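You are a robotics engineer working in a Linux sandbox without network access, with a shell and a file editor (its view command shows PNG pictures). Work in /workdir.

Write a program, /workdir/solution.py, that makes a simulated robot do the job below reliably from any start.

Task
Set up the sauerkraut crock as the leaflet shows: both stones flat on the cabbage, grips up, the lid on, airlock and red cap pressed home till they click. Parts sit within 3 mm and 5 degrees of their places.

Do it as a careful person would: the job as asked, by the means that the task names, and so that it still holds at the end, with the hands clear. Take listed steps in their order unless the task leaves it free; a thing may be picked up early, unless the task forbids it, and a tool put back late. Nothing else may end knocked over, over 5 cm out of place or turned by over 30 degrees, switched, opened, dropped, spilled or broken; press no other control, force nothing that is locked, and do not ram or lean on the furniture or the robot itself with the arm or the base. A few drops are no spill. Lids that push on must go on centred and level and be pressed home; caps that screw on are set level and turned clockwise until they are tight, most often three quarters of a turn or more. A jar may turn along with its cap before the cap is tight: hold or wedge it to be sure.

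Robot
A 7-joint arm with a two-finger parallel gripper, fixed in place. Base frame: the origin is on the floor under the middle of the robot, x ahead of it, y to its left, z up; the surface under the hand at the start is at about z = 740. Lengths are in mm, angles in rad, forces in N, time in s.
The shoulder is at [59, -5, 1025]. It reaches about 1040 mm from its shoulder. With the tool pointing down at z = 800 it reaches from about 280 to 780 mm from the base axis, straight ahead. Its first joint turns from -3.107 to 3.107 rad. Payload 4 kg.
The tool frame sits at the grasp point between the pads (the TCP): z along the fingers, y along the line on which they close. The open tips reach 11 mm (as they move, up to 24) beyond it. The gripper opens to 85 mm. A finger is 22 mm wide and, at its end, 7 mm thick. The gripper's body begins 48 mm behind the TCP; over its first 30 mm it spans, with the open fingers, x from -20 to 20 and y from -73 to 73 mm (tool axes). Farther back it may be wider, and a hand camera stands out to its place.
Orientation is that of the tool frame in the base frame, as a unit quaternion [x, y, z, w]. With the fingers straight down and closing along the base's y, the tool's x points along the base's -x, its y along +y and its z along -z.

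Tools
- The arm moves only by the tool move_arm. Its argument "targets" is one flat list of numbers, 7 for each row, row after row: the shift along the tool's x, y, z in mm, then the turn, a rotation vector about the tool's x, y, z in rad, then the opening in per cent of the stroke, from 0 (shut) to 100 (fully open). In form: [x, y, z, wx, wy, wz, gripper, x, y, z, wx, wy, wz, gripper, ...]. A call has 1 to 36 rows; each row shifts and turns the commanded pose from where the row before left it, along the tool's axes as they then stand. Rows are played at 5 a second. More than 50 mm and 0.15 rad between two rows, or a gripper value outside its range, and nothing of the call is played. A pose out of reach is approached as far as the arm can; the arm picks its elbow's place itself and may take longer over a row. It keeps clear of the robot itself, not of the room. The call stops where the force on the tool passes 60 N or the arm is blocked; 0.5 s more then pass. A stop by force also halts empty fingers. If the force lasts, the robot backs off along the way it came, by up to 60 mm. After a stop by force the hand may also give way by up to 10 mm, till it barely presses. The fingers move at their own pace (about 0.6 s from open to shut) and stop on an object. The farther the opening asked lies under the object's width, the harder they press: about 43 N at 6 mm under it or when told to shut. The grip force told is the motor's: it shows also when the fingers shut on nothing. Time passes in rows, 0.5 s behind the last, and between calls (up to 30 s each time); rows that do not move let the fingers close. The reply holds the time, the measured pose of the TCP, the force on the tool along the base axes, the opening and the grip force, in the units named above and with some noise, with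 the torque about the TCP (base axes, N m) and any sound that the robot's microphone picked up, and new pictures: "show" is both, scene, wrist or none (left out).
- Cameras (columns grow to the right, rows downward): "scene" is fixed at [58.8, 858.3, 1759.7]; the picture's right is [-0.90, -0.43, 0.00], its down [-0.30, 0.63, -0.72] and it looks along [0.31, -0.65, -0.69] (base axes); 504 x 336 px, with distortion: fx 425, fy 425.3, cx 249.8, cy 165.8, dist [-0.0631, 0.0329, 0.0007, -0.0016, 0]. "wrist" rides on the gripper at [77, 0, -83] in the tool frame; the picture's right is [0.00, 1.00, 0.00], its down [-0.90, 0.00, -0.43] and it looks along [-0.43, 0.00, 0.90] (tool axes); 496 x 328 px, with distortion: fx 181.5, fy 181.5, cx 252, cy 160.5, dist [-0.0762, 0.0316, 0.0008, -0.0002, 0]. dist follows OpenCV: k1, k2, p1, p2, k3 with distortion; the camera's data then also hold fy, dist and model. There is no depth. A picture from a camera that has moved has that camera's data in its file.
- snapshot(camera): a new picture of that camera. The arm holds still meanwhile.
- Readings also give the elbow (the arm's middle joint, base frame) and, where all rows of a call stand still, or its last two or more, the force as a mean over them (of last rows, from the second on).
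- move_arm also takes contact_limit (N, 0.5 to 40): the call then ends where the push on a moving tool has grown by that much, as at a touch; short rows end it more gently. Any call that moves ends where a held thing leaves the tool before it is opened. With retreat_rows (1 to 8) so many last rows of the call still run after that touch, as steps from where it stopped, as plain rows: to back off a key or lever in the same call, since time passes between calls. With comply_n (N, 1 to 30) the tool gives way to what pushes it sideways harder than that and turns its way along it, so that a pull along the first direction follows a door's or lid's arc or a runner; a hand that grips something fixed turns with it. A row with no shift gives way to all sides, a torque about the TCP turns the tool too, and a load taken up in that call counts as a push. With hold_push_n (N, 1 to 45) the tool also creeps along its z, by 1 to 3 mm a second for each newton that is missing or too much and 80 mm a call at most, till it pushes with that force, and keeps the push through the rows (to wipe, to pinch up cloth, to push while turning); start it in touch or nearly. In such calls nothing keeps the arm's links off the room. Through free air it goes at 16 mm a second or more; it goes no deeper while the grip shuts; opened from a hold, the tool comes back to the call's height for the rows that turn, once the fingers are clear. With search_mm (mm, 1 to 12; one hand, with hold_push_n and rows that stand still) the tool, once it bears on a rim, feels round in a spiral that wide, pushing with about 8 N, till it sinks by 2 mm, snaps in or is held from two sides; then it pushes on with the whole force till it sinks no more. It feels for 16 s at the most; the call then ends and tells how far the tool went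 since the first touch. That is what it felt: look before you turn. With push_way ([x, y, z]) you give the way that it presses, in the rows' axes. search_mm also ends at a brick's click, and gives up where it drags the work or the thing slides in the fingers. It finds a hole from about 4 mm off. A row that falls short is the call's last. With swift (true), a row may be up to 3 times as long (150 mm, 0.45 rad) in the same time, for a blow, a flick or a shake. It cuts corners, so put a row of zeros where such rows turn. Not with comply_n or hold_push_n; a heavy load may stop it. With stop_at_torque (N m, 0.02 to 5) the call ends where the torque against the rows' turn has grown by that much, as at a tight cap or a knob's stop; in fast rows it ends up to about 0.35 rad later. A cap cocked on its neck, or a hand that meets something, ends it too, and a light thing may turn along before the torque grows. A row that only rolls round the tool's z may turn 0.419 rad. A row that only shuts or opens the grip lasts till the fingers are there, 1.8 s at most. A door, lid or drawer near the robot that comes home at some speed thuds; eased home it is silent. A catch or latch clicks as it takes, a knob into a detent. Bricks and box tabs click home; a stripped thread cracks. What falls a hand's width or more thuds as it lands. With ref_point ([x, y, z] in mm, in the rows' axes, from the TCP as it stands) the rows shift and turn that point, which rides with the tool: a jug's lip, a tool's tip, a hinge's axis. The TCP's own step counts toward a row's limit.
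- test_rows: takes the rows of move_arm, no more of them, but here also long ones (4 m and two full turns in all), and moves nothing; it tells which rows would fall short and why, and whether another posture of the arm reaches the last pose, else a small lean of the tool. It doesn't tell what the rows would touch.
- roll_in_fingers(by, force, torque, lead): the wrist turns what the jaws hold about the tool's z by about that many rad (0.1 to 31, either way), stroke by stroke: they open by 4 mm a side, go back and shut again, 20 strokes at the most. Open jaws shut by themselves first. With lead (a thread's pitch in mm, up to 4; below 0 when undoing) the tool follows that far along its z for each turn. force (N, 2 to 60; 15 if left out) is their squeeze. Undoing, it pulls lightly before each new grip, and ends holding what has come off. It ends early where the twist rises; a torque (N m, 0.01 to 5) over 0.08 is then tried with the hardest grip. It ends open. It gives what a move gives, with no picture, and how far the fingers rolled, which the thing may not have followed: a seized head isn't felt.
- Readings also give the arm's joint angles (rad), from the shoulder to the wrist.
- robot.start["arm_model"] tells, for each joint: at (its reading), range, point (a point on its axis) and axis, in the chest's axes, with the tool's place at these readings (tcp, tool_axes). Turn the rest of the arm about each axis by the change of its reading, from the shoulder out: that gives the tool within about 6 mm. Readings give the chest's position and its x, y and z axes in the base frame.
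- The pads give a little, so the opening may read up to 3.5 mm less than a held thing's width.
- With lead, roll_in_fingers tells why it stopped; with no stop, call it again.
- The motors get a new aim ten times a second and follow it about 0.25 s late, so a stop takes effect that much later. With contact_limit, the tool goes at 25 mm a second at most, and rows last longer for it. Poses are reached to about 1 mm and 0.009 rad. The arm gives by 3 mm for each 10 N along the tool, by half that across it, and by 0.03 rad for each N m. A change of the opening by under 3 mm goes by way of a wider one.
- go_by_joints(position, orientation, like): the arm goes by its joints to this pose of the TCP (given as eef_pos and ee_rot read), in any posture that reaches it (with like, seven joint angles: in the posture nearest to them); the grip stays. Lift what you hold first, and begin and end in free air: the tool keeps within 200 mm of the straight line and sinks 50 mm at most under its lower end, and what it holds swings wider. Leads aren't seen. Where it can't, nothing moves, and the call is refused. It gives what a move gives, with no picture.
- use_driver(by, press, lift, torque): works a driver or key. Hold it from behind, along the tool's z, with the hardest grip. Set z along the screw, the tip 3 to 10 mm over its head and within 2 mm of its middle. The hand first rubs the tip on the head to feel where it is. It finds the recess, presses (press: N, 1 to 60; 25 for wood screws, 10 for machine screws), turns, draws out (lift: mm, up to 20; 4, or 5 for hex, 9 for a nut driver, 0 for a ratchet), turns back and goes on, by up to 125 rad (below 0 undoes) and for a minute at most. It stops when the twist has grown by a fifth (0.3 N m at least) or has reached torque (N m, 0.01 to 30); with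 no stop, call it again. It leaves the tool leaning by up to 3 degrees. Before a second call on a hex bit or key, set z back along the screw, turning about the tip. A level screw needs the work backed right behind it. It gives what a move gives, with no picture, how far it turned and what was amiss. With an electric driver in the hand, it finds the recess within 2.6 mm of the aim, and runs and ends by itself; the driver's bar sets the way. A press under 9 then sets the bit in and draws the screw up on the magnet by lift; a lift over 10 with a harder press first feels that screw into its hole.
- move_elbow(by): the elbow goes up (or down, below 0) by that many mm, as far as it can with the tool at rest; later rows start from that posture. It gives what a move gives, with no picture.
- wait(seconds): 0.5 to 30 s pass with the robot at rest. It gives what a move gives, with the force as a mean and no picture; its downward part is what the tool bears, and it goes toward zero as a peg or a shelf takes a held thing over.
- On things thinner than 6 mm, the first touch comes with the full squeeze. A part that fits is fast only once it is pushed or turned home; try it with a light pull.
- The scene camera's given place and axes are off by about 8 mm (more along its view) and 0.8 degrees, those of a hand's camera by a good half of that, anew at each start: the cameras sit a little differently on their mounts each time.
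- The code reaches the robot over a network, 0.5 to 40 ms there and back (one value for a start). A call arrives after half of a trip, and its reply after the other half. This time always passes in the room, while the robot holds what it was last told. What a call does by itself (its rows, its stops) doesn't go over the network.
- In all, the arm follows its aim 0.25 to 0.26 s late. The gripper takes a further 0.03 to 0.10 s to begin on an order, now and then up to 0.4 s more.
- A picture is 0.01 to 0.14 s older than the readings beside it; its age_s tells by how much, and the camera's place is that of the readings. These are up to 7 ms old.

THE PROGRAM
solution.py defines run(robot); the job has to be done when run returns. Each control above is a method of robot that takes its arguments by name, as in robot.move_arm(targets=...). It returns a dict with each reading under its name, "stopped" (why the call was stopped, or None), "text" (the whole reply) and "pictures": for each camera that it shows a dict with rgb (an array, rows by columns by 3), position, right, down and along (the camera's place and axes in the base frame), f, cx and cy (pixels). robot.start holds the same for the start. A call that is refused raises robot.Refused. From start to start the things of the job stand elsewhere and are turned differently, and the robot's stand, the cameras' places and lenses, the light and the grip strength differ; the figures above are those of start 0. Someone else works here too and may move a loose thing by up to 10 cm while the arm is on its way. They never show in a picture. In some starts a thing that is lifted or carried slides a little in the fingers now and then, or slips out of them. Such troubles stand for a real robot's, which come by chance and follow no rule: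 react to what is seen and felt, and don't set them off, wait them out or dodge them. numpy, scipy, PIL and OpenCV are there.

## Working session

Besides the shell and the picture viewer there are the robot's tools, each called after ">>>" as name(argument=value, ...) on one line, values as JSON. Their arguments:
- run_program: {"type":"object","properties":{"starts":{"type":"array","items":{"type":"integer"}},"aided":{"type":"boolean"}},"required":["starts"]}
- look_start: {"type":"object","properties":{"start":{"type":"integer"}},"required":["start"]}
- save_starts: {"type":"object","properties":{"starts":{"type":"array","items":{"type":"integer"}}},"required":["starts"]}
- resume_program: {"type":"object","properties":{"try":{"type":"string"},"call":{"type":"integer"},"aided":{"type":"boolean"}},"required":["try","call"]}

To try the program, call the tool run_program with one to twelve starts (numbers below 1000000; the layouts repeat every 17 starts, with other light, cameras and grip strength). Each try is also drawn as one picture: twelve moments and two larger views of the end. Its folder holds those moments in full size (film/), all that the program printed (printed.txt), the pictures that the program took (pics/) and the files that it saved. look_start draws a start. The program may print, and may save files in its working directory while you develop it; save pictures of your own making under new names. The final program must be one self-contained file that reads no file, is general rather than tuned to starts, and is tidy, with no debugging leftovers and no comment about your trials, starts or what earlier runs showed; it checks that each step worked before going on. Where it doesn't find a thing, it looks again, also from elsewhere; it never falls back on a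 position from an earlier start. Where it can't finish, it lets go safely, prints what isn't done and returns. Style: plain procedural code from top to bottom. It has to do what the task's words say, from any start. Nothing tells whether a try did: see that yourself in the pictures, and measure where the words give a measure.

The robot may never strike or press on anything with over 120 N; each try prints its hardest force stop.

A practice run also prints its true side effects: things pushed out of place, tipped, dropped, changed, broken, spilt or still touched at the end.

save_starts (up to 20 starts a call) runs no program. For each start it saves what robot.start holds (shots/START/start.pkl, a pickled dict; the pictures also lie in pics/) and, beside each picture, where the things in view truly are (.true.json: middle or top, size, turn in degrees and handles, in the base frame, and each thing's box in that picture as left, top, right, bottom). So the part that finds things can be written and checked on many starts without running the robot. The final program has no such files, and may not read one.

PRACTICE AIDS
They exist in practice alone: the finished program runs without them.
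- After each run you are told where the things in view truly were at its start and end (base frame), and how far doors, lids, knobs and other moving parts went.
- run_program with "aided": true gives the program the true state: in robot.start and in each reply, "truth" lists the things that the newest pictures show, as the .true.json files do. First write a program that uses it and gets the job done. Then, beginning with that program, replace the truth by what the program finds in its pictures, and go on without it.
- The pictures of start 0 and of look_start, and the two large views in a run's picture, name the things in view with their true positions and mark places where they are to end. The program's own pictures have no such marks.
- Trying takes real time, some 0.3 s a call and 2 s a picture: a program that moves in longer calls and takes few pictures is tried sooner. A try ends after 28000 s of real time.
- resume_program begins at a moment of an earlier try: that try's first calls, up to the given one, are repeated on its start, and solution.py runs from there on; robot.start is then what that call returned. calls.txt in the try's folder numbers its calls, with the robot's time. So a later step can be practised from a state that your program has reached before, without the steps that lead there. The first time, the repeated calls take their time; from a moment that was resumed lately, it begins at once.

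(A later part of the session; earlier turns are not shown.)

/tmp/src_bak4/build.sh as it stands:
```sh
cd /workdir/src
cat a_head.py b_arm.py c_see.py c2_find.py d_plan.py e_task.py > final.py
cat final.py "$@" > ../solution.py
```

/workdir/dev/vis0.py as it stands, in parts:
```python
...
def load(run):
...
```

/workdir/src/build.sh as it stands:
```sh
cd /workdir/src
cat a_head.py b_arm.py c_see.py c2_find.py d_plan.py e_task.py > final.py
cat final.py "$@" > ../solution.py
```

```bash
cd /workdir; cat > dev/openpic.py <<'EOF'
# montage of the last picture of the open crock in each unaided try
import sys,glob,json,os,cv2,numpy as np
crocks=json.loads(sys.argv[2]); tiles=[]
for s,(cx,cy) in crocks.items():
    d='/workdir/runs/%s_start%s/pics/'%(sys.argv[1],s); best=None
    for j in sorted(glob.glob(d+'*_wrist.json')):
        c=json.load(open(j)); p=np.array(c['position'])
        if np.hypot(p[0]-cx,p[1]-cy)>110 or p[2]<1020: continue
        R=np.array([c['right'],c['down'],c['along']]); l=R@(np.array([cx,cy,840])-p); u=l[:2]/l[2]*c['f']+(c['cx'],c['cy'])
        im=cv2.imread(j[:-4]+'png'); h=c['f']*85/l[2]
        M=np.array([[150/h,0,150-u[0]*150/h],[0,150/h,150-u[1]*150/h]])
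        t=cv2.warpAffine(im,M,(300,300),flags=cv2.INTER_CUBIC)
        m=np.median(t[80:220,80:220].mean(2))/np.percentile(im.mean(2),80)
        if m>0.42: best=(os.path.basename(j)[:3],t,m)
    t=(255*(best[1]/255)**0.8).astype(np.uint8); cv2.putText(t,'%s #%s'%(s,best[0]),(3,14),0,0.5,(0,0,255),1); tiles.append(t); print(s,best[0],round(best[2],2))
while len(tiles)%4: tiles.append(tiles[0]*0)
cv2.imwrite('/workdir/viz/open_%s.png'%sys.argv[1],np.vstack([np.hstack(tiles[i:i+4]) for i in range(0,len(tiles),4)]))
EOF
python dev/openpic.py 032 '{"1000":[625,-84],"1001":[521,307],"1002":[473,-172],"1003":[408,-87],"1004":[626,-247],"1005":[703,-37],"1006":[656,-176],"1007":[662,-17],"1008":[664,-126],"1009":[664,-145],"1010":[708,-128],"1011":[538,478]}'
```

```text
1000 052 0.43
1001 065 0.45
1002 070 0.48
1003 064 0.48
1004 091 0.51
run 031 (106-114,116-118 aided) 12/12Traceback (most recent call last):
  File "/workdir/dev/openpic.py", line 15, in <module>
    t=(255*(best[1]/255)**0.8).astype(np.uint8); cv2.putText(t,'%s #%s'%(s,best[0]),(3,14),0,0.5,(0,0,255),1); tiles.append(t); print(s,best[0],round(best[2],2))
            ~~~~^^^
TypeError: 'NoneType' object is not subscriptable
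```

View /workdir/viz/open_032.png

```text
The path /workdir/viz/open_032.png does not exist. Please provide a valid path.
```

```bash
cd /workdir; python - <<'EOF'
import re
p='dev/openpic.py'; s=open(p).read()
s=s.replace("""        m=np.median(t[80:220,80:220].mean(2))/np.percentile(im.mean(2),80)
        if m>0.42: best""","""        w=np.median(im[im.mean(2)>=np.percentile(im.mean(2),65)],0); q=t[80:220,80:220]/w
        m=np.percentile(q.mean(2),70)
        if m>0.42 and ((q[...,2]-q[...,1])/(q.mean(2)+.02)>0.8).mean()<0.03 and np.median(q.mean(2))>0.3: best""")
open(p,'w').write(s)
EOF
python dev/openpic.py 032 '{"1000":[625,-84],"1001":[521,307],"1002":[473,-172],"1003":[408,-87],"1004":[626,-247],"1005":[703,-37],"1006":[656,-176],"1007":[662,-17],"1008":[664,-126],"1009":[664,-145],"1010":[708,-128],"1011":[538,478]}'
cd dev; NOBUILD=1 python - <<'EOF'
import pickle,glob,os
L=pickle.load(open('/workdir/runs/031_start106/log.pkl','rb'))['log']
P=sorted(os.path.basename(x)[:3] for x in glob.glob('/workdir/runs/031_start106/pics/*_wrist.png'))[1:]
k=0
for i,e in enumerate(L[:70]):
    if e.get('pictures'): print(i+1,e['stack'][:2],'PIC',P[k]); k+=1
    else: print(i+1,e['stack'][:2],e.get('stopped') and 'stop')
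EOF
```

```text
1000 102 0.45
1001 137 0.73
1002 178 0.72
1003 201 0.73
1004 091 0.59
1005 110 0.43
1006 078 0.5
1007 116 0.44
1008 078 0.43
1009 098 0.47
1010 075 0.47
1011 074 0.55
1 ['fingers', 'survey'] None
2 ['play', 'rise'] None
3 ['go_by_joints', 'untangle'] None
4 ['play', 'travel'] None
5 ['look', 'overlook'] PIC 006
6 ['play', 'travel'] None
7 ['play', 'travel'] None
8 ['look', 'overlook'] PIC 010
9 ['play', 'travel'] None
10 ['play', 'travel'] None
11 ['look', 'overlook'] PIC 014
12 ['play', 'travel'] None
13 ['play', 'travel'] None
14 ['play', 'rise'] None
15 ['play', 'rise'] None
16 ['go_by_joints', 'untangle'] None
17 ['play', 'travel'] None
18 ['look', 'overlook'] PIC 023
19 ['play', 'travel'] None
20 ['play', 'travel'] None
21 ['look', 'overlook'] PIC 027
22 ['play', 'travel'] None
23 ['play', 'travel'] None
24 ['look', 'overlook'] PIC 031
25 ['fingers', 'approach'] None
26 ['play', 'travel'] None
27 ['play', 'travel'] None
28 ['look', 'approach'] PIC 037
29 ['play', 'approach'] None
30 ['play', 'approach'] None
31 ['play', 'feel'] None
32 ['look', 'approach'] PIC 042
33 ['fingers', 'grasp'] None
34 ['play', 'rise'] None
35 ['play', 'rise'] None
36 ['play', 'travel'] None
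37 ['play', 'travel'] None
38 ['look', 'hover'] PIC 049
39 ['play', 'travel'] None
40 ['play', 'travel'] None
41 ['play', 'trim'] None
42 ['play', 'trim'] None
43 ['play', 'trim'] None
44 ['play', 'feel'] stop
45 ['fingers', 'let_go'] None
46 ['play', 'rise'] None
47 ['play', 'rise'] None
48 ['play', 'travel'] None
49 ['fingers', 'overlook'] None
50 ['look', 'overlook'] PIC 064
51 ['fingers', 'approach'] None
52 ['play', 'travel'] None
53 ['play', 'travel'] None
54 ['look', 'approach'] PIC 069
55 ['play', 'approach'] None
56 ['play', 'feel'] None
57 ['look', 'approach'] PIC 072
58 ['fingers', 'grasp'] None
59 ['play', 'rise'] None
60 ['play', 'rise'] None
61 ['play', 'travel'] None
62 ['play', 'travel'] None
63 ['look', 'hover'] PIC 080
64 ['play', 'travel'] None
65 ['play', 'trim'] None
66 ['play', 'trim'] None
67 ['play', 'trim'] None
68 ['play', 'feel'] stop
69 ['play', 'trim'] None
70 ['play', 'feel'] stop
```

View /workdir/viz/open_032.png

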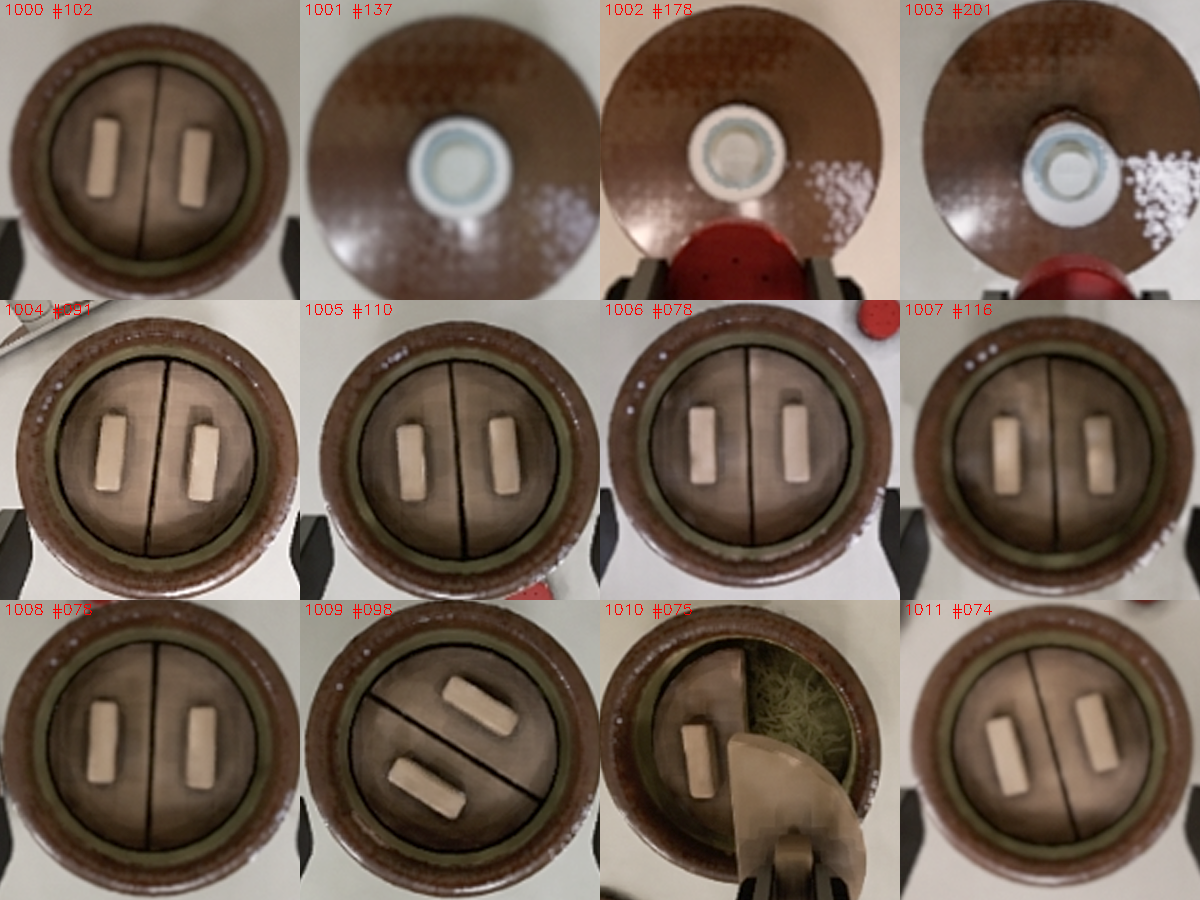

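```bash
cd /workdir; python - <<'EOF'
import json,glob,os,numpy as np
crocks={"1000":[625,-84],"1001":[521,307],"1002":[473,-172],"1003":[408,-87],"1004":[626,-247],"1005":[703,-37],"1006":[656,-176],"1007":[662,-17],"1008":[664,-126],"1009":[664,-145],"1010":[708,-128],"1011":[538,478]}
for s,(cx,cy) in crocks.items():
    out=[]
    for k,j in enumerate(sorted(glob.glob('runs/032_start%s/pics/*_wrist.json'%s))):
        c=json.load(open(j)); p=np.array(c['position'])
        if np.hypot(p[0]-cx,p[1]-cy)<110 and k>6: out.append('%s(%d):%.0f'%(os.path.basename(j)[:3],k,p[2]))
    print(s,' '.join(out))
EOF
```

```text
1000 050(9):1023 052(10):1034 066(11):1059 082(14):1025 096(15):1058 099(16):1058 102(17):1056 118(20):1063 131(21):1088 238(36):1150 252(39):1105 265(40):1153 268(41):1170
1001 041(9):1027 051(10):1058 065(13):1024 078(14):1058 080(15):1058 082(16):1058 098(19):1060 110(20):1088 137(24):1149 149(27):1105 161(28):1153
1002 041(9):1025 051(10):1058 070(14):1040 085(15):1058 087(16):1058 089(17):1059 102(20):1064 116(21):1087 164(29):1150 178(32):1116 188(33):1152 190(34):1170
1003 064(15):1027 072(16):1049 103(22):1026 115(23):1049 117(24):1049 120(25):1049 134(28):1059 144(29):1078 190(37):1140 201(40):1107 212(41):1143
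1004 040(9):1040 055(10):1058 070(13):1025 086(14):1058 089(15):1058 091(16):1058 105(19):1055 118(20):1088 163(28):1150 178(31):1108 191(32):1153
1005 050(9):1022 077(10):1059 092(13):1029 106(14):1059 108(15):1059 110(16):1059 126(19):1064 140(20):1088 187(28):1150 199(31):1116 212(32):1152
1006 039(9):1027 050(10):1059 063(13):1027 074(14):1058 076(15):1058 078(16):1058 093(19):1062 102(20):1087 145(28):1150 158(31):1106 167(32):1153
1007 059(9):1027 075(10):1059 091(13):1027 111(14):1057 113(15):1058 116(16):1057 131(19):1063 145(20):1087 195(28):1149 220(34):1107 233(35):1153
1008 035(9):1026 046(10):1058 061(13):1025 074(14):1058 076(15):1058 078(16):1058 091(19):1063 100(20):1068 110(21):1087 154(29):1150 166(32):1100 176(33):1152
1009 042(9):1026 055(10):1058 079(16):1049 094(17):1059 096(18):1057 098(19):1058 112(22):1064 122(23):1088 193(34):1149 205(37):1103 215(38):1153
1010 040(9):1024 060(10):1058 075(13):1026 093(14):1058 095(15):1058 097(16):1058 125(22):1057 138(23):1087 222(35):1150 235(38):1117 244(39):1152
1011 037(9):1042 046(10):1058 059(13):1028 070(14):1059 072(15):1059 074(16):1058 097(22):1077 108(23):1088 153(31):1149 167(34):1114 176(35):1153
```

```bash
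cd /workdir; sed -n 1,44p src/shim_truth.py | cut -c1-200; python - <<'EOF'
import cv2,json,numpy as np
crocks={"1001":[521,307,82],"1002":[473,-172,89],"1003":[408,-87,120],"1010":[708,-128,97]}
T=[]
for s,(cx,cy,n) in crocks.items():
    j='runs/032_start%s/pics/%03d_wrist.json'%(s,n); c=json.load(open(j)); p=np.array(c['position'])
    R=np.array([c['right'],c['down'],c['along']]); l=R@(np.array([cx,cy,840])-p); u=l[:2]/l[2]*c['f']+(c['cx'],c['cy']); h=c['f']*85/l[2]
    t=cv2.warpAffine(cv2.imread(j[:-4]+'png'),np.array([[150/h,0,150-u[0]*150/h],[0,150/h,150-u[1]*150/h]]),(300,300),flags=cv2.INTER_CUBIC)
    t=(255*(t/255)**0.8).astype(np.uint8); cv2.putText(t,s,(3,14),0,0.5,(0,0,255),1); T.append(t)
cv2.imwrite('viz/open_032b.png',np.hstack(T))
EOF
```

```text
TRUE = {"crock": "stoneware crock", "stone": "weighting stone", "lid": "crock lid", "airlock": "airlock", "cap": "red airlock cap", "holder": "airlock holder"}
def true_pose(name, t, old=None):
    c = np.array(t['centre']); yaw = np.radians(t['yaw']); k = KIND[name]
    if k == 'airlock' and t['tilt'] > 45: return resting(k, c[0], c[1], yaw + np.pi / 2)
    if k in ('lid', 'cap', 'crock', 'airlock'): yaw = 0 if old is None or abs(old[2, 2]) < .5 else np.arctan2(old[1, 0], old[0, 0])
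    return shift(*c) @ turn(z=yaw) @ shift(*-np.reshape(BOUNDS[k], (3, 2)).mean(1))
def find_things(views, names=()):
    T = [t for v in views for t in v['reply']['truth']]
    for name in KIND:
        for t in T:
            if t['name'] == TRUE[KIND[name]]:
                p = true_pose(name, t)
                if name != 'second stone' or apart(p, W['things']['first stone'])[0] > 20: W['things'][name] = p
    for t in T:
        if t['name'] == 'leaflet' and np.hypot(*t['centre'][:2]) < 1250:
            P = np.array([(x, -96 + 193 * s, -133 + 265 * s) for x in np.linspace(-210, 210, 29) for s in np.linspace(0, 1, 23)])
            W['leaflet'] = apply(shift(*t['centre']) @ turn(z=np.radians(t['yaw'])), P)
    print('found', list(W['things']), len(W['leaflet']))
    W['work area'] = cv2.convexHull(np.float32([middle(n, p)[:2] for n, p in W['things'].items()]))
def relocate(name, view, reach=130):
    old = W['things'][name]
    P = [true_pose(name, t, old) for t in view['reply']['truth'] if t['name'] == TRUE[KIND[name]]]
    if not P: print('not in view', name); return True
    p = min(P, key=lambda p: np.linalg.norm(middle(name, p) - middle(name, old)))
    d = np.linalg.norm(middle(name, p) - middle(name, old))
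    if d > 6: print('  moved', name, middle(name, old), middle(name, p))
    W['things'][name] = p
    return True
def check_hand(view):
    name = W['held']; pose = W['tool'] @ W['in hand']; c = middle(name, pose)
    P = [t for t in view['reply']['truth'] if t['name'] == TRUE[KIND[name]]]
    if P:
        t = min(P, key=lambda t: np.linalg.norm(t['centre'] - c)); d = t['centre'] - c
        print('  in hand', name, W['tool'][:3, :3].T @ d, 'tilt', t['tilt'], 'op', W['opening'])
        W['in hand'] = inverse(W['tool']) @ shift(*d) @ pose
_choose = choose_grip
def choose_grip(name):
    t0 = time.process_time(); g = _choose(name)
    if g:
        tool = g['like'] @ g['pose']
        print(name, 'grip: rel %.0f lean %.0f w %.0f op %.0f' % (np.degrees(wrap(heading_of(tool) - polar(tool[:3, 3])[0])), np.degrees(np.arccos(-tool[2, 2].clip(-1, 1))), g['width'], g['opening']), 
    else: print(name, 'NO GRIP')
    return g
```

View /workdir/viz/open_032b.png

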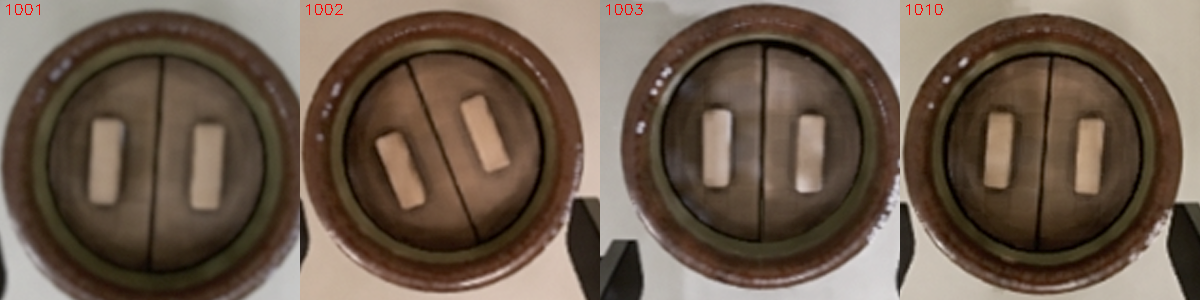

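```bash
cd /workdir; cat > dev/probe_stones.py <<'EOF'
import numpy as np
def run(robot):
    shut = robot.start["grip_force"] > 10
    r = robot.move_arm(targets=[0] * 6 + [0 if shut else min(100, robot.start["opening"] / 0.85)], show="both")
    c = [t for t in r["truth"] if t["name"] == "stoneware crock"][0]["centre"]
    for t in r["truth"]:
        if t["name"] == "weighting stone":
            a = np.radians(t["yaw"])
            d = np.array(t["centre"]) - c - (-30 * np.sin(a), 30 * np.cos(a), 32)
            print("stone off %.1f mm" % np.linalg.norm(d), d.round(1), "yaw", t["yaw"], "tilt", t["tilt"])
EOF
cp dev/probe_stones.py solution.py
```

```text
(no output)
```

>>> resume_program(try="032_start1000", call=81, aided=true)

```text
start 1000: the program ran to its end; ended at 152 s after 1 calls; force stops 0; side effects: none; picture: runs/033_start1000/film.png
truly, at the start (base frame, mm): stoneware crock middle [625.0, -84.0, 804.0], turned 99.0 degrees; weighting stone middle [574.0, 115.0, 758.0], turned 2.0 degrees; weighting stone middle [493.0, -309.0, 758.0], turned 98.0 degrees; crock lid middle [743.0, 193.0, 758.0], turned -90.0 degrees; airlock middle [725.0, 364.0, 756.0], turned 97.0 degrees; red airlock cap middle [744.0, 70.0, 746.0], turned -109.0 degrees; airlock holder middle [615.0, 329.0, 756.0], turned -86.0 degrees
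truly, at the end (base frame, mm): stoneware crock middle [625.0, -84.0, 804.0], turned 99.0 degrees; weighting stone middle [632.0, -56.0, 836.0], turned -16.0 degrees; weighting stone middle [617.0, -112.0, 836.0], turned 165.0 degrees; crock lid middle [743.0, 193.0, 758.0], turned -90.0 degrees; airlock middle [725.0, 364.0, 756.0], turned 97.0 degrees; red airlock cap middle [744.0, 70.0, 746.0], turned -109.0 degrees; leaflet middle [947.0, -121.0, 873.0], turned -101.0 degrees
stone off 1.5 mm [-1.3 -0.8  0. ] yaw -16.0 tilt 0
stone off 1.0 mm [-0.2  1.   0. ] yaw 165.0 tilt 0
```

>>> resume_program(try="032_start1001", call=63, aided=true)

```text
start 1001: the program ran to its end; ended at 136 s after 1 calls; force stops 0; side effects: none; picture: runs/034_start1001/film.png
truly, at the start (base frame, mm): stoneware crock middle [521.0, 307.0, 804.0], turned -42.0 degrees; weighting stone middle [411.0, 509.0, 758.0], turned 131.0 degrees; weighting stone middle [701.0, 194.0, 758.0], turned -12.0 degrees; crock lid middle [557.0, 574.0, 758.0], turned -36.0 degrees; airlock middle [298.0, 463.0, 756.0], turned -62.0 degrees; red airlock cap middle [732.0, 328.0, 746.0], turned -153.0 degrees
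truly, at the end (base frame, mm): stoneware crock middle [521.0, 307.0, 804.0], turned -42.0 degrees; weighting stone middle [536.0, 282.0, 836.0], turned -150.0 degrees; weighting stone middle [505.0, 333.0, 836.0], turned 30.0 degrees; crock lid middle [557.0, 574.0, 758.0], turned -36.0 degrees; airlock middle [298.0, 463.0, 756.0], turned -62.0 degrees; red airlock cap middle [732.0, 328.0, 746.0], turned -153.0 degrees; airlock holder middle [321.0, 598.0, 756.0], turned -45.0 degrees
stone off 1.0 mm [0. 1. 0.] yaw -150.0 tilt 0
stone off 1.0 mm [-1.  0.  0.] yaw 30.0 tilt 0
```

>>> resume_program(try="032_start1002", call=69, aided=true)

```text
start 1002: the program ran to its end; ended at 142 s after 1 calls; force stops 0; side effects: none; picture: runs/035_start1002/film.png
truly, at the start (base frame, mm): stoneware crock middle [473.0, -172.0, 804.0], turned 72.0 degrees; weighting stone middle [664.0, -190.0, 758.0], turned -72.0 degrees; weighting stone middle [643.0, -420.0, 758.0], turned 132.0 degrees; crock lid middle [698.0, 54.0, 758.0], turned -93.0 degrees; airlock middle [664.0, 211.0, 756.0], turned -4.0 degrees; red airlock cap middle [815.0, -166.0, 746.0], turned 45.0 degrees; airlock holder middle [600.0, 195.0, 756.0], turned -90.0 degrees
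truly, at the end (base frame, mm): stoneware crock middle [473.0, -172.0, 804.0], turned 72.0 degrees; weighting stone middle [471.0, -142.0, 836.0], turned 0.0 degrees; weighting stone middle [472.0, -201.0, 836.0], turned 179.0 degrees; crock lid middle [698.0, 54.0, 758.0], turned -93.0 degrees; airlock middle [664.0, 211.0, 756.0], turned -4.0 degrees; red airlock cap middle [815.0, -166.0, 746.0], turned 45.0 degrees; airlock holder middle [600.0, 195.0, 756.0], turned -90.0 degrees
stone off 2.0 mm [-2.  0.  0.] yaw 0.0 tilt 0
stone off 1.1 mm [-0.5  1.   0. ] yaw 179.0 tilt 0
```

>>> resume_program(try="032_start1003", call=91, aided=true)

```text
start 1003: the program ran to its end; ended at 182 s after 1 calls; force stops 0; side effects: none; picture: runs/036_start1003/film.png
truly, at the start (base frame, mm): stoneware crock middle [408.0, -87.0, 804.0], turned -78.0 degrees; weighting stone middle [527.0, 129.0, 758.0], turned -166.0 degrees; weighting stone middle [584.0, -80.0, 758.0], turned 14.0 degrees; crock lid middle [696.0, 79.0, 758.0], turned -97.0 degrees; airlock middle [507.0, 333.0, 756.0], turned 151.0 degrees; red airlock cap middle [715.0, -89.0, 746.0], turned 89.0 degrees
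truly, at the end (base frame, mm): stoneware crock middle [408.0, -87.0, 804.0], turned -78.0 degrees; weighting stone middle [399.0, -116.0, 836.0], turned 164.0 degrees; weighting stone middle [417.0, -59.0, 836.0], turned -15.0 degrees; crock lid middle [696.0, 79.0, 758.0], turned -97.0 degrees; airlock middle [507.0, 333.0, 756.0], turned 151.0 degrees; red airlock cap middle [715.0, -89.0, 746.0], turned 89.0 degrees; airlock holder middle [440.0, 295.0, 756.0], turned -87.0 degrees
stone off 0.7 mm [-0.7 -0.2  0. ] yaw 164.0 tilt 0
stone off 1.6 mm [ 1.2 -1.   0. ] yaw -15.0 tilt 0
```

>>> resume_program(try="032_start1004", call=72, aided=true)

```text
start 1004: the program ran to its end; ended at 144 s after 1 calls; force stops 0; side effects: none; picture: runs/037_start1004/film.png
truly, at the start (base frame, mm): stoneware crock middle [626.0, -247.0, 804.0], turned -70.0 degrees; weighting stone middle [740.0, 200.0, 758.0], turned -76.0 degrees; weighting stone middle [624.0, -418.0, 758.0], turned -37.0 degrees; crock lid middle [602.0, -2.0, 758.0], turned -135.0 degrees; airlock middle [434.0, 17.0, 756.0], turned 124.0 degrees; red airlock cap middle [402.0, -220.0, 746.0], turned -87.0 degrees
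truly, at the end (base frame, mm): stoneware crock middle [626.0, -247.0, 804.0], turned -70.0 degrees; weighting stone middle [610.0, -273.0, 836.0], turned 150.0 degrees; weighting stone middle [640.0, -222.0, 836.0], turned -30.0 degrees; crock lid middle [602.0, -2.0, 758.0], turned -135.0 degrees; airlock middle [434.0, 17.0, 756.0], turned 124.0 degrees; red airlock cap middle [402.0, -220.0, 746.0], turned -87.0 degrees; leaflet middle [857.0, -248.0, 873.0], turned -85.0 degrees
stone off 1.0 mm [-1. -0.  0.] yaw 150.0 tilt 0
stone off 1.4 mm [-1. -1.  0.] yaw -30.0 tilt 0
```

>>> resume_program(try="032_start1005", call=88, aided=true)

```text
start 1005: the program ran to its end; ended at 167 s after 1 calls; force stops 0; side effects: none; picture: runs/038_start1005/film.png
truly, at the start (base frame, mm): stoneware crock middle [703.0, -37.0, 804.0], turned 89.0 degrees; weighting stone middle [519.0, 150.0, 758.0], turned 43.0 degrees; weighting stone middle [718.0, -196.0, 758.0], turned 68.0 degrees; crock lid middle [735.0, 206.0, 758.0], turned -90.0 degrees; airlock middle [517.0, 386.0, 756.0], turned 27.0 degrees; red airlock cap middle [583.0, -87.0, 746.0], turned 25.0 degrees
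truly, at the end (base frame, mm): stoneware crock middle [703.0, -37.0, 804.0], turned 89.0 degrees; weighting stone middle [703.0, -6.0, 836.0], turned 0.0 degrees; weighting stone middle [703.0, -66.0, 836.0], turned -179.0 degrees; crock lid middle [735.0, 206.0, 758.0], turned -90.0 degrees; airlock middle [517.0, 386.0, 756.0], turned 27.0 degrees; red airlock cap middle [583.0, -87.0, 746.0], turned 25.0 degrees; leaflet middle [979.0, -17.0, 873.0], turned -88.0 degrees; airlock holder middle [600.0, 345.0, 756.0], turned -90.0 degrees
stone off 1.0 mm [0. 1. 0.] yaw 0.0 tilt 0
stone off 1.1 mm [-0.5  1.   0. ] yaw -179.0 tilt 0
```

>>> resume_program(try="032_start1006", call=60, aided=true)

```text
start 1006: the program ran to its end; ended at 125 s after 1 calls; force stops 0; side effects: none; picture: runs/039_start1006/film.png
truly, at the start (base frame, mm): stoneware crock middle [656.0, -176.0, 804.0], turned 5.0 degrees; weighting stone middle [488.0, -35.0, 758.0], turned 6.0 degrees; weighting stone middle [413.0, -288.0, 758.0], turned -158.0 degrees; crock lid middle [694.0, 41.0, 758.0], turned -104.0 degrees; airlock middle [532.0, 84.0, 756.0], turned -105.0 degrees; red airlock cap middle [730.0, -312.0, 746.0], turned 79.0 degrees; airlock holder middle [600.0, 195.0, 756.0], turned -90.0 degrees
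truly, at the end (base frame, mm): stoneware crock middle [656.0, -176.0, 804.0], turned 5.0 degrees; weighting stone middle [664.0, -147.0, 836.0], turned -15.0 degrees; weighting stone middle [648.0, -204.0, 836.0], turned 165.0 degrees; crock lid middle [694.0, 41.0, 758.0], turned -104.0 degrees; airlock middle [532.0, 84.0, 756.0], turned -105.0 degrees; red airlock cap middle [730.0, -312.0, 746.0], turned 79.0 degrees; leaflet middle [974.0, -67.0, 873.0], turned -94.0 degrees; airlock holder middle [600.0, 195.0, 756.0], turned -90.0 degrees
stone off 0.2 mm [0.2 0.  0. ] yaw -15.0 tilt 0
stone off 1.0 mm [-0.2  1.   0. ] yaw 165.0 tilt 0
```

>>> resume_program(try="032_start1007", call=94, aided=true)

```text
start 1007: the program ran to its end; ended at 177 s after 1 calls; force stops 0; side effects: none; picture: runs/040_start1007/film.png
truly, at the start (base frame, mm): stoneware crock middle [662.0, -17.0, 804.0], turned 83.0 degrees; weighting stone middle [408.0, 182.0, 758.0], turned 16.0 degrees; weighting stone middle [515.0, -207.0, 758.0], turned -97.0 degrees; crock lid middle [734.0, 319.0, 758.0], turned 92.0 degrees; airlock middle [562.0, 152.0, 756.0], turned -49.0 degrees; red airlock cap middle [466.0, -32.0, 746.0], turned -95.0 degrees
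truly, at the end (base frame, mm): stoneware crock middle [662.0, -17.0, 804.0], turned 83.0 degrees; weighting stone middle [662.0, 13.0, 836.0], turned 0.0 degrees; weighting stone middle [661.0, -47.0, 836.0], turned -179.0 degrees; crock lid middle [734.0, 319.0, 758.0], turned 92.0 degrees; airlock middle [562.0, 152.0, 756.0], turned -49.0 degrees; red airlock cap middle [466.0, -32.0, 746.0], turned -95.0 degrees; leaflet middle [920.0, -43.0, 873.0], turned -101.0 degrees; airlock holder middle [550.0, 345.0, 756.0], turned -90.0 degrees
stone off 0.0 mm [0. 0. 0.] yaw 0.0 tilt 0
stone off 1.5 mm [-1.5 -0.   0. ] yaw -179.0 tilt 0
```

>>> resume_program(try="032_start1008", call=60, aided=true)

```text
start 1008: the program ran to its end; ended at 133 s after 1 calls; force stops 0; side effects: none; picture: runs/041_start1008/film.png
truly, at the start (base frame, mm): stoneware crock middle [664.0, -126.0, 804.0], turned -6.0 degrees; weighting stone middle [457.0, 213.0, 758.0], turned -105.0 degrees; weighting stone middle [463.0, -259.0, 758.0], turned 115.0 degrees; crock lid middle [668.0, 69.0, 758.0], turned -1.0 degrees; airlock middle [776.0, 217.0, 756.0], turned -142.0 degrees; red airlock cap middle [800.0, -117.0, 746.0], turned 145.0 degrees
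truly, at the end (base frame, mm): stoneware crock middle [664.0, -126.0, 804.0], turned -6.0 degrees; weighting stone middle [672.0, -97.0, 836.0], turned -14.0 degrees; weighting stone middle [656.0, -155.0, 836.0], turned 165.0 degrees; crock lid middle [668.0, 69.0, 758.0], turned -1.0 degrees; airlock middle [776.0, 217.0, 756.0], turned -142.0 degrees; red airlock cap middle [800.0, -117.0, 746.0], turned 145.0 degrees; leaflet middle [968.0, -69.0, 873.0], turned -95.0 degrees; airlock holder middle [655.0, 276.0, 756.0], turned -75.0 degrees
stone off 0.8 mm [ 0.7 -0.1  0. ] yaw -14.0 tilt 0
stone off 0.2 mm [-0.2 -0.   0. ] yaw 165.0 tilt 0
```

>>> resume_program(try="032_start1009", call=76, aided=true)

```text
start 1009: the program ran to its end; ended at 149 s after 1 calls; force stops 0; side effects: none; picture: runs/042_start1009/film.png
truly, at the start (base frame, mm): stoneware crock middle [664.0, -145.0, 804.0], turned 158.0 degrees; weighting stone middle [435.0, -43.0, 758.0], turned -164.0 degrees; weighting stone middle [743.0, -357.0, 758.0], turned 66.0 degrees; crock lid middle [701.0, 89.0, 758.0], turned -86.0 degrees; airlock middle [527.0, 206.0, 756.0], turned 131.0 degrees; red airlock cap middle [472.0, -296.0, 746.0], turned -1.0 degrees; airlock holder middle [565.0, 144.0, 756.0], turned -93.0 degrees
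truly, at the end (base frame, mm): stoneware crock middle [664.0, -145.0, 804.0], turned 158.0 degrees; weighting stone middle [684.0, -167.0, 836.0], turned -135.0 degrees; weighting stone middle [643.0, -124.0, 836.0], turned 45.0 degrees; crock lid middle [701.0, 89.0, 758.0], turned -86.0 degrees; airlock middle [527.0, 206.0, 756.0], turned 131.0 degrees; red airlock cap middle [472.0, -296.0, 746.0], turned -1.0 degrees; leaflet middle [939.0, -133.0, 873.0], turned -90.0 degrees; airlock holder middle [565.0, 144.0, 756.0], turned -93.0 degrees
stone off 1.4 mm [-1.2 -0.8  0. ] yaw -135.0 tilt 0
stone off 0.3 mm [ 0.2 -0.2  0. ] yaw 45.0 tilt 0
```

>>> resume_program(try="032_start1010", call=78, aided=true)

```text
start 1010: the program ran to its end; ended at 151 s after 1 calls; force stops 0; side effects: none; picture: runs/043_start1010/film.png
truly, at the start (base frame, mm): stoneware crock middle [708.0, -128.0, 804.0], turned -119.0 degrees; weighting stone middle [458.0, -43.0, 758.0], turned 47.0 degrees; weighting stone middle [524.0, -242.0, 758.0], turned 129.0 degrees; crock lid middle [525.0, 134.0, 758.0], turned -18.0 degrees; airlock middle [797.0, 192.0, 756.0], turned 113.0 degrees; red airlock cap middle [769.0, -323.0, 746.0], turned 55.0 degrees
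truly, at the end (base frame, mm): stoneware crock middle [708.0, -128.0, 804.0], turned -119.0 degrees; weighting stone middle [715.0, -100.0, 836.0], turned -15.0 degrees; weighting stone middle [700.0, -157.0, 836.0], turned 164.0 degrees; crock lid middle [525.0, 134.0, 758.0], turned -18.0 degrees; airlock middle [797.0, 192.0, 756.0], turned 113.0 degrees; red airlock cap middle [769.0, -323.0, 746.0], turned 55.0 degrees; leaflet middle [986.0, -42.0, 873.0], turned -94.0 degrees; airlock holder middle [687.0, 164.0, 756.0], turned -55.0 degrees
stone off 1.2 mm [-0.8 -1.   0. ] yaw -15.0 tilt 0
stone off 0.3 mm [ 0.3 -0.2  0. ] yaw 164.0 tilt 0
```

>>> resume_program(try="032_start1011", call=56, aided=true)

```text
start 1011: the program ran to its end; ended at 126 s after 1 calls; force stops 0; side effects: none; picture: runs/044_start1011/film.png
truly, at the start (base frame, mm): stoneware crock middle [538.0, 478.0, 804.0], turned -44.0 degrees; weighting stone middle [352.0, 426.0, 758.0], turned 132.0 degrees; weighting stone middle [675.0, 246.0, 758.0], turned 29.0 degrees; crock lid middle [494.0, 716.0, 758.0], turned -44.0 degrees; airlock middle [353.0, 637.0, 756.0], turned -144.0 degrees; red airlock cap middle [696.0, 519.0, 746.0], turned -110.0 degrees; airlock holder middle [315.0, 603.0, 756.0], turned -54.0 degrees
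truly, at the end (base frame, mm): stoneware crock middle [538.0, 478.0, 804.0], turned -44.0 degrees; weighting stone middle [564.0, 463.0, 836.0], turned -120.0 degrees; weighting stone middle [513.0, 493.0, 836.0], turned 60.0 degrees; crock lid middle [494.0, 716.0, 758.0], turned -44.0 degrees; airlock middle [353.0, 637.0, 756.0], turned -144.0 degrees; red airlock cap middle [696.0, 519.0, 746.0], turned -110.0 degrees; airlock holder middle [315.0, 603.0, 756.0], turned -54.0 degrees; leaflet middle [770.0, 733.0, 873.0], turned -41.0 degrees
stone off 0.0 mm [ 0. -0.  0.] yaw -120.0 tilt 0
stone off 1.0 mm [ 1. -0.  0.] yaw 60.0 tilt 0
```

```bash
cd /workdir; sh src/build.sh; cmp solution.py /tmp/final_unaided_a.py && cmp solution.py runs/032_start1000/solution.py && echo same
```

```text
same
```

>>> run_program(starts=[1012,1013,1014,1015,1016,2000,2003,2006,2009,2012,2015,2018])

```text
start 1012: the program ran to its end; ended at 279 s after 131 calls; force stops 0; side effects: none; picture: runs/045_start1012/film.png
truly, at the start (base frame, mm): stoneware crock middle [584.0, -77.0, 804.0], turned 100.0 degrees; weighting stone middle [754.0, 100.0, 758.0], turned -31.0 degrees; weighting stone middle [756.0, -200.0, 758.0], turned 56.0 degrees; crock lid middle [764.0, 322.0, 758.0], turned -22.0 degrees; airlock middle [505.0, 308.0, 756.0], turned -179.0 degrees; red airlock cap middle [586.0, -221.0, 746.0], turned -61.0 degrees
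truly, at the end (base frame, mm): stoneware crock middle [584.0, -77.0, 804.0], turned 100.0 degrees; crock lid middle [585.0, -77.0, 879.0], turned -82.0 degrees; airlock middle [585.0, -77.0, 917.0], turned 166.0 degrees; red airlock cap middle [585.0, -77.0, 956.0], turned -31.0 degrees; airlock holder middle [600.0, 345.0, 756.0], turned -90.0 degrees
The crock is set up.

start 1013: the program ran to its end; ended at 276 s after 133 calls; force stops 0; side effects: none; picture: runs/045_start1013/film.png
truly, at the start (base frame, mm): stoneware crock middle [608.0, 65.0, 804.0], turned 87.0 degrees; weighting stone middle [482.0, 240.0, 758.0], turned -165.0 degrees; weighting stone middle [693.0, -189.0, 758.0], turned 14.0 degrees; crock lid middle [676.0, 251.0, 758.0], turned 11.0 degrees; airlock middle [505.0, 527.0, 756.0], turned -83.0 degrees; red airlock cap middle [521.0, -82.0, 746.0], turned -76.0 degrees
truly, at the end (base frame, mm): stoneware crock middle [608.0, 65.0, 804.0], turned 87.0 degrees; crock lid middle [607.0, 66.0, 879.0], turned 0.0 degrees; airlock middle [607.0, 66.0, 917.0], turned -179.0 degrees; red airlock cap middle [607.0, 66.0, 956.0], turned -2.0 degrees
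The crock is set up.

start 1014: the program ran to its end; ended at 323 s after 158 calls; force stops 0; side effects: none; picture: runs/045_start1014/film.png
truly, at the start (base frame, mm): stoneware crock middle [560.0, 288.0, 804.0], turned -129.0 degrees; weighting stone middle [338.0, 409.0, 758.0], turned -118.0 degrees; weighting stone middle [723.0, 433.0, 758.0], turned 109.0 degrees; crock lid middle [467.0, 593.0, 758.0], turned 52.0 degrees; airlock middle [226.0, 686.0, 756.0], turned 108.0 degrees; red airlock cap middle [578.0, 466.0, 746.0], turned 148.0 degrees
truly, at the end (base frame, mm): stoneware crock middle [560.0, 288.0, 804.0], turned -129.0 degrees; crock lid middle [559.0, 289.0, 879.0], turned 22.0 degrees; airlock middle [559.0, 289.0, 917.0], turned 43.0 degrees; red airlock cap middle [559.0, 289.0, 956.0], turned 133.0 degrees; airlock holder middle [286.0, 633.0, 756.0], turned -45.0 degrees
The crock is set up.

start 1015: the program ran to its end; ended at 271 s after 122 calls; force stops 0; side effects: none; picture: runs/045_start1015/film.png
truly, at the start (base frame, mm): stoneware crock middle [538.0, 418.0, 804.0], turned 152.0 degrees; weighting stone middle [367.0, 493.0, 758.0], turned -149.0 degrees; weighting stone middle [609.0, 243.0, 758.0], turned -129.0 degrees; crock lid middle [511.0, 678.0, 758.0], turned -42.0 degrees; airlock middle [234.0, 488.0, 756.0], turned 34.0 degrees; red airlock cap middle [710.0, 373.0, 746.0], turned -73.0 degrees
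truly, at the end (base frame, mm): stoneware crock middle [538.0, 418.0, 804.0], turned 152.0 degrees; crock lid middle [539.0, 419.0, 879.0], turned -57.0 degrees; airlock middle [539.0, 419.0, 917.0], turned -93.0 degrees; red airlock cap middle [539.0, 419.0, 956.0], turned -58.0 degrees; airlock holder middle [228.0, 592.0, 756.0], turned -50.0 degrees
The crock is set up.

start 1016: the program ran to its end; ended at 293 s after 139 calls; force stops 0; side effects: none; picture: runs/045_start1016/film.png
truly, at the start (base frame, mm): stoneware crock middle [186.0, 613.0, 804.0], turned -174.0 degrees; weighting stone middle [80.0, 398.0, 758.0], turned 51.0 degrees; weighting stone middle [365.0, 495.0, 758.0], turned 162.0 degrees; crock lid middle [-66.0, 709.0, 758.0], turned -81.0 degrees; airlock middle [68.0, 540.0, 756.0], turned 1.0 degrees; red airlock cap middle [395.0, 746.0, 746.0], turned 6.0 degrees
truly, at the end (base frame, mm): stoneware crock middle [186.0, 613.0, 804.0], turned -174.0 degrees; crock lid middle [186.0, 613.0, 879.0], turned -141.0 degrees; airlock middle [186.0, 613.0, 917.0], turned -120.0 degrees; red airlock cap middle [186.0, 613.0, 956.0], turned 21.0 degrees
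The crock is set up.

start 2000: the program ran to its end; ended at 415 s after 187 calls; force stops 0; side effects: none; picture: runs/045_start2000/film.png
truly, at the start (base frame, mm): stoneware crock middle [560.0, 288.0, 804.0], turned -129.0 degrees; weighting stone middle [338.0, 409.0, 758.0], turned -118.0 degrees; weighting stone middle [723.0, 433.0, 758.0], turned 109.0 degrees; crock lid middle [467.0, 593.0, 758.0], turned 52.0 degrees; airlock middle [226.0, 686.0, 756.0], turned 108.0 degrees; red airlock cap middle [578.0, 466.0, 746.0], turned 148.0 degrees
truly, at the end (base frame, mm): stoneware crock middle [560.0, 288.0, 804.0], turned -129.0 degrees; crock lid middle [559.0, 288.0, 879.0], turned 28.0 degrees; airlock middle [559.0, 288.0, 917.0], turned -45.0 degrees; red airlock cap middle [559.0, 288.0, 956.0], turned 134.0 degrees
The crock is set up.

start 2003: the program ran to its end; ended at 334 s after 171 calls; force stops 0; side effects: none; picture: runs/045_start2003/film.png
truly, at the start (base frame, mm): stoneware crock middle [625.0, -84.0, 804.0], turned 99.0 degrees; weighting stone middle [574.0, 115.0, 758.0], turned 2.0 degrees; weighting stone middle [493.0, -309.0, 758.0], turned 98.0 degrees; crock lid middle [743.0, 193.0, 758.0], turned -90.0 degrees; airlock middle [725.0, 364.0, 756.0], turned 97.0 degrees; red airlock cap middle [744.0, 70.0, 746.0], turned -109.0 degrees
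truly, at the end (base frame, mm): stoneware crock middle [625.0, -84.0, 804.0], turned 99.0 degrees; crock lid middle [624.0, -83.0, 879.0], turned -121.0 degrees; airlock middle [624.0, -83.0, 917.0], turned 25.0 degrees; red airlock cap middle [624.0, -83.0, 956.0], turned -119.0 degrees
The crock is set up.

start 2006: the program ran to its end; ended at 346 s after 174 calls; force stops 0; side effects: none; picture: runs/045_start2006/film.png
truly, at the start (base frame, mm): stoneware crock middle [408.0, -87.0, 804.0], turned -78.0 degrees; weighting stone middle [527.0, 129.0, 758.0], turned -166.0 degrees; weighting stone middle [584.0, -80.0, 758.0], turned 14.0 degrees; crock lid middle [696.0, 79.0, 758.0], turned -97.0 degrees; airlock middle [507.0, 333.0, 756.0], turned 151.0 degrees; red airlock cap middle [715.0, -89.0, 746.0], turned 89.0 degrees
truly, at the end (base frame, mm): stoneware crock middle [408.0, -87.0, 804.0], turned -78.0 degrees; crock lid middle [408.0, -89.0, 879.0], turned -67.0 degrees; airlock middle [408.0, -89.0, 917.0], turned 11.0 degrees; red airlock cap middle [408.0, -89.0, 956.0], turned 88.0 degrees; leaflet middle [912.0, -25.0, 873.0], turned -87.0 degrees
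The crock is set up.

start 2009: the program ran to its end; ended at 374 s after 195 calls; force stops 0; side effects: none; picture: runs/045_start2009/film.png
truly, at the start (base frame, mm): stoneware crock middle [656.0, -176.0, 804.0], turned 5.0 degrees; weighting stone middle [488.0, -35.0, 758.0], turned 6.0 degrees; weighting stone middle [413.0, -288.0, 758.0], turned -158.0 degrees; crock lid middle [694.0, 41.0, 758.0], turned -104.0 degrees; airlock middle [532.0, 84.0, 756.0], turned -105.0 degrees; red airlock cap middle [730.0, -312.0, 746.0], turned 79.0 degrees
truly, at the end (base frame, mm): stoneware crock middle [656.0, -176.0, 804.0], turned 5.0 degrees; crock lid middle [655.0, -177.0, 879.0], turned -123.0 degrees; airlock middle [655.0, -177.0, 917.0], turned -175.0 degrees; red airlock cap middle [655.0, -177.0, 956.0], turned 89.0 degrees; airlock holder middle [600.0, 195.0, 756.0], turned -90.0 degrees
The crock is set up.

start 2012: the program ran to its end; ended at 310 s after 138 calls; force stops 0; side effects: none; picture: runs/045_start2012/film.png
truly, at the start (base frame, mm): stoneware crock middle [664.0, -145.0, 804.0], turned 158.0 degrees; weighting stone middle [435.0, -43.0, 758.0], turned -164.0 degrees; weighting stone middle [743.0, -357.0, 758.0], turned 66.0 degrees; crock lid middle [701.0, 89.0, 758.0], turned -86.0 degrees; airlock middle [527.0, 206.0, 756.0], turned 131.0 degrees; red airlock cap middle [472.0, -296.0, 746.0], turned -1.0 degrees; airlock holder middle [565.0, 144.0, 756.0], turned -93.0 degrees
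truly, at the end (base frame, mm): stoneware crock middle [664.0, -145.0, 804.0], turned 158.0 degrees; crock lid middle [662.0, -144.0, 879.0], turned -115.0 degrees; airlock middle [662.0, -144.0, 917.0], turned 1.0 degrees; red airlock cap middle [662.0, -144.0, 956.0], turned -16.0 degrees; airlock holder middle [565.0, 144.0, 756.0], turned -93.0 degrees
The crock is set up.

start 2015: the program ran to its end; ended at 315 s after 158 calls; force stops 0; side effects: none; picture: runs/045_start2015/film.png
truly, at the start (base frame, mm): stoneware crock middle [584.0, -77.0, 804.0], turned 100.0 degrees; weighting stone middle [754.0, 100.0, 758.0], turned -31.0 degrees; weighting stone middle [756.0, -200.0, 758.0], turned 56.0 degrees; crock lid middle [764.0, 322.0, 758.0], turned -22.0 degrees; airlock middle [505.0, 308.0, 756.0], turned -179.0 degrees; red airlock cap middle [586.0, -221.0, 746.0], turned -61.0 degrees
truly, at the end (base frame, mm): stoneware crock middle [584.0, -77.0, 804.0], turned 100.0 degrees; crock lid middle [584.0, -76.0, 879.0], turned -98.0 degrees; airlock middle [584.0, -76.0, 917.0], turned 155.0 degrees; red airlock cap middle [584.0, -76.0, 956.0], turned -31.0 degrees
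The crock is set up.

start 2018: the program ran to its end; ended at 323 s after 154 calls; force stops 0; side effects: none; picture: runs/045_start2018/film.png
truly, at the start (base frame, mm): stoneware crock middle [538.0, 418.0, 804.0], turned 152.0 degrees; weighting stone middle [367.0, 493.0, 758.0], turned -149.0 degrees; weighting stone middle [609.0, 243.0, 758.0], turned -129.0 degrees; crock lid middle [511.0, 678.0, 758.0], turned -42.0 degrees; airlock middle [234.0, 488.0, 756.0], turned 34.0 degrees; red airlock cap middle [710.0, 373.0, 746.0], turned -73.0 degrees
truly, at the end (base frame, mm): stoneware crock middle [538.0, 418.0, 804.0], turned 152.0 degrees; crock lid middle [539.0, 417.0, 879.0], turned -58.0 degrees; airlock middle [539.0, 417.0, 917.0], turned -91.0 degrees; red airlock cap middle [539.0, 417.0, 956.0], turned -59.0 degrees; airlock holder middle [228.0, 592.0, 756.0], turned -50.0 degrees
The crock is set up.
```

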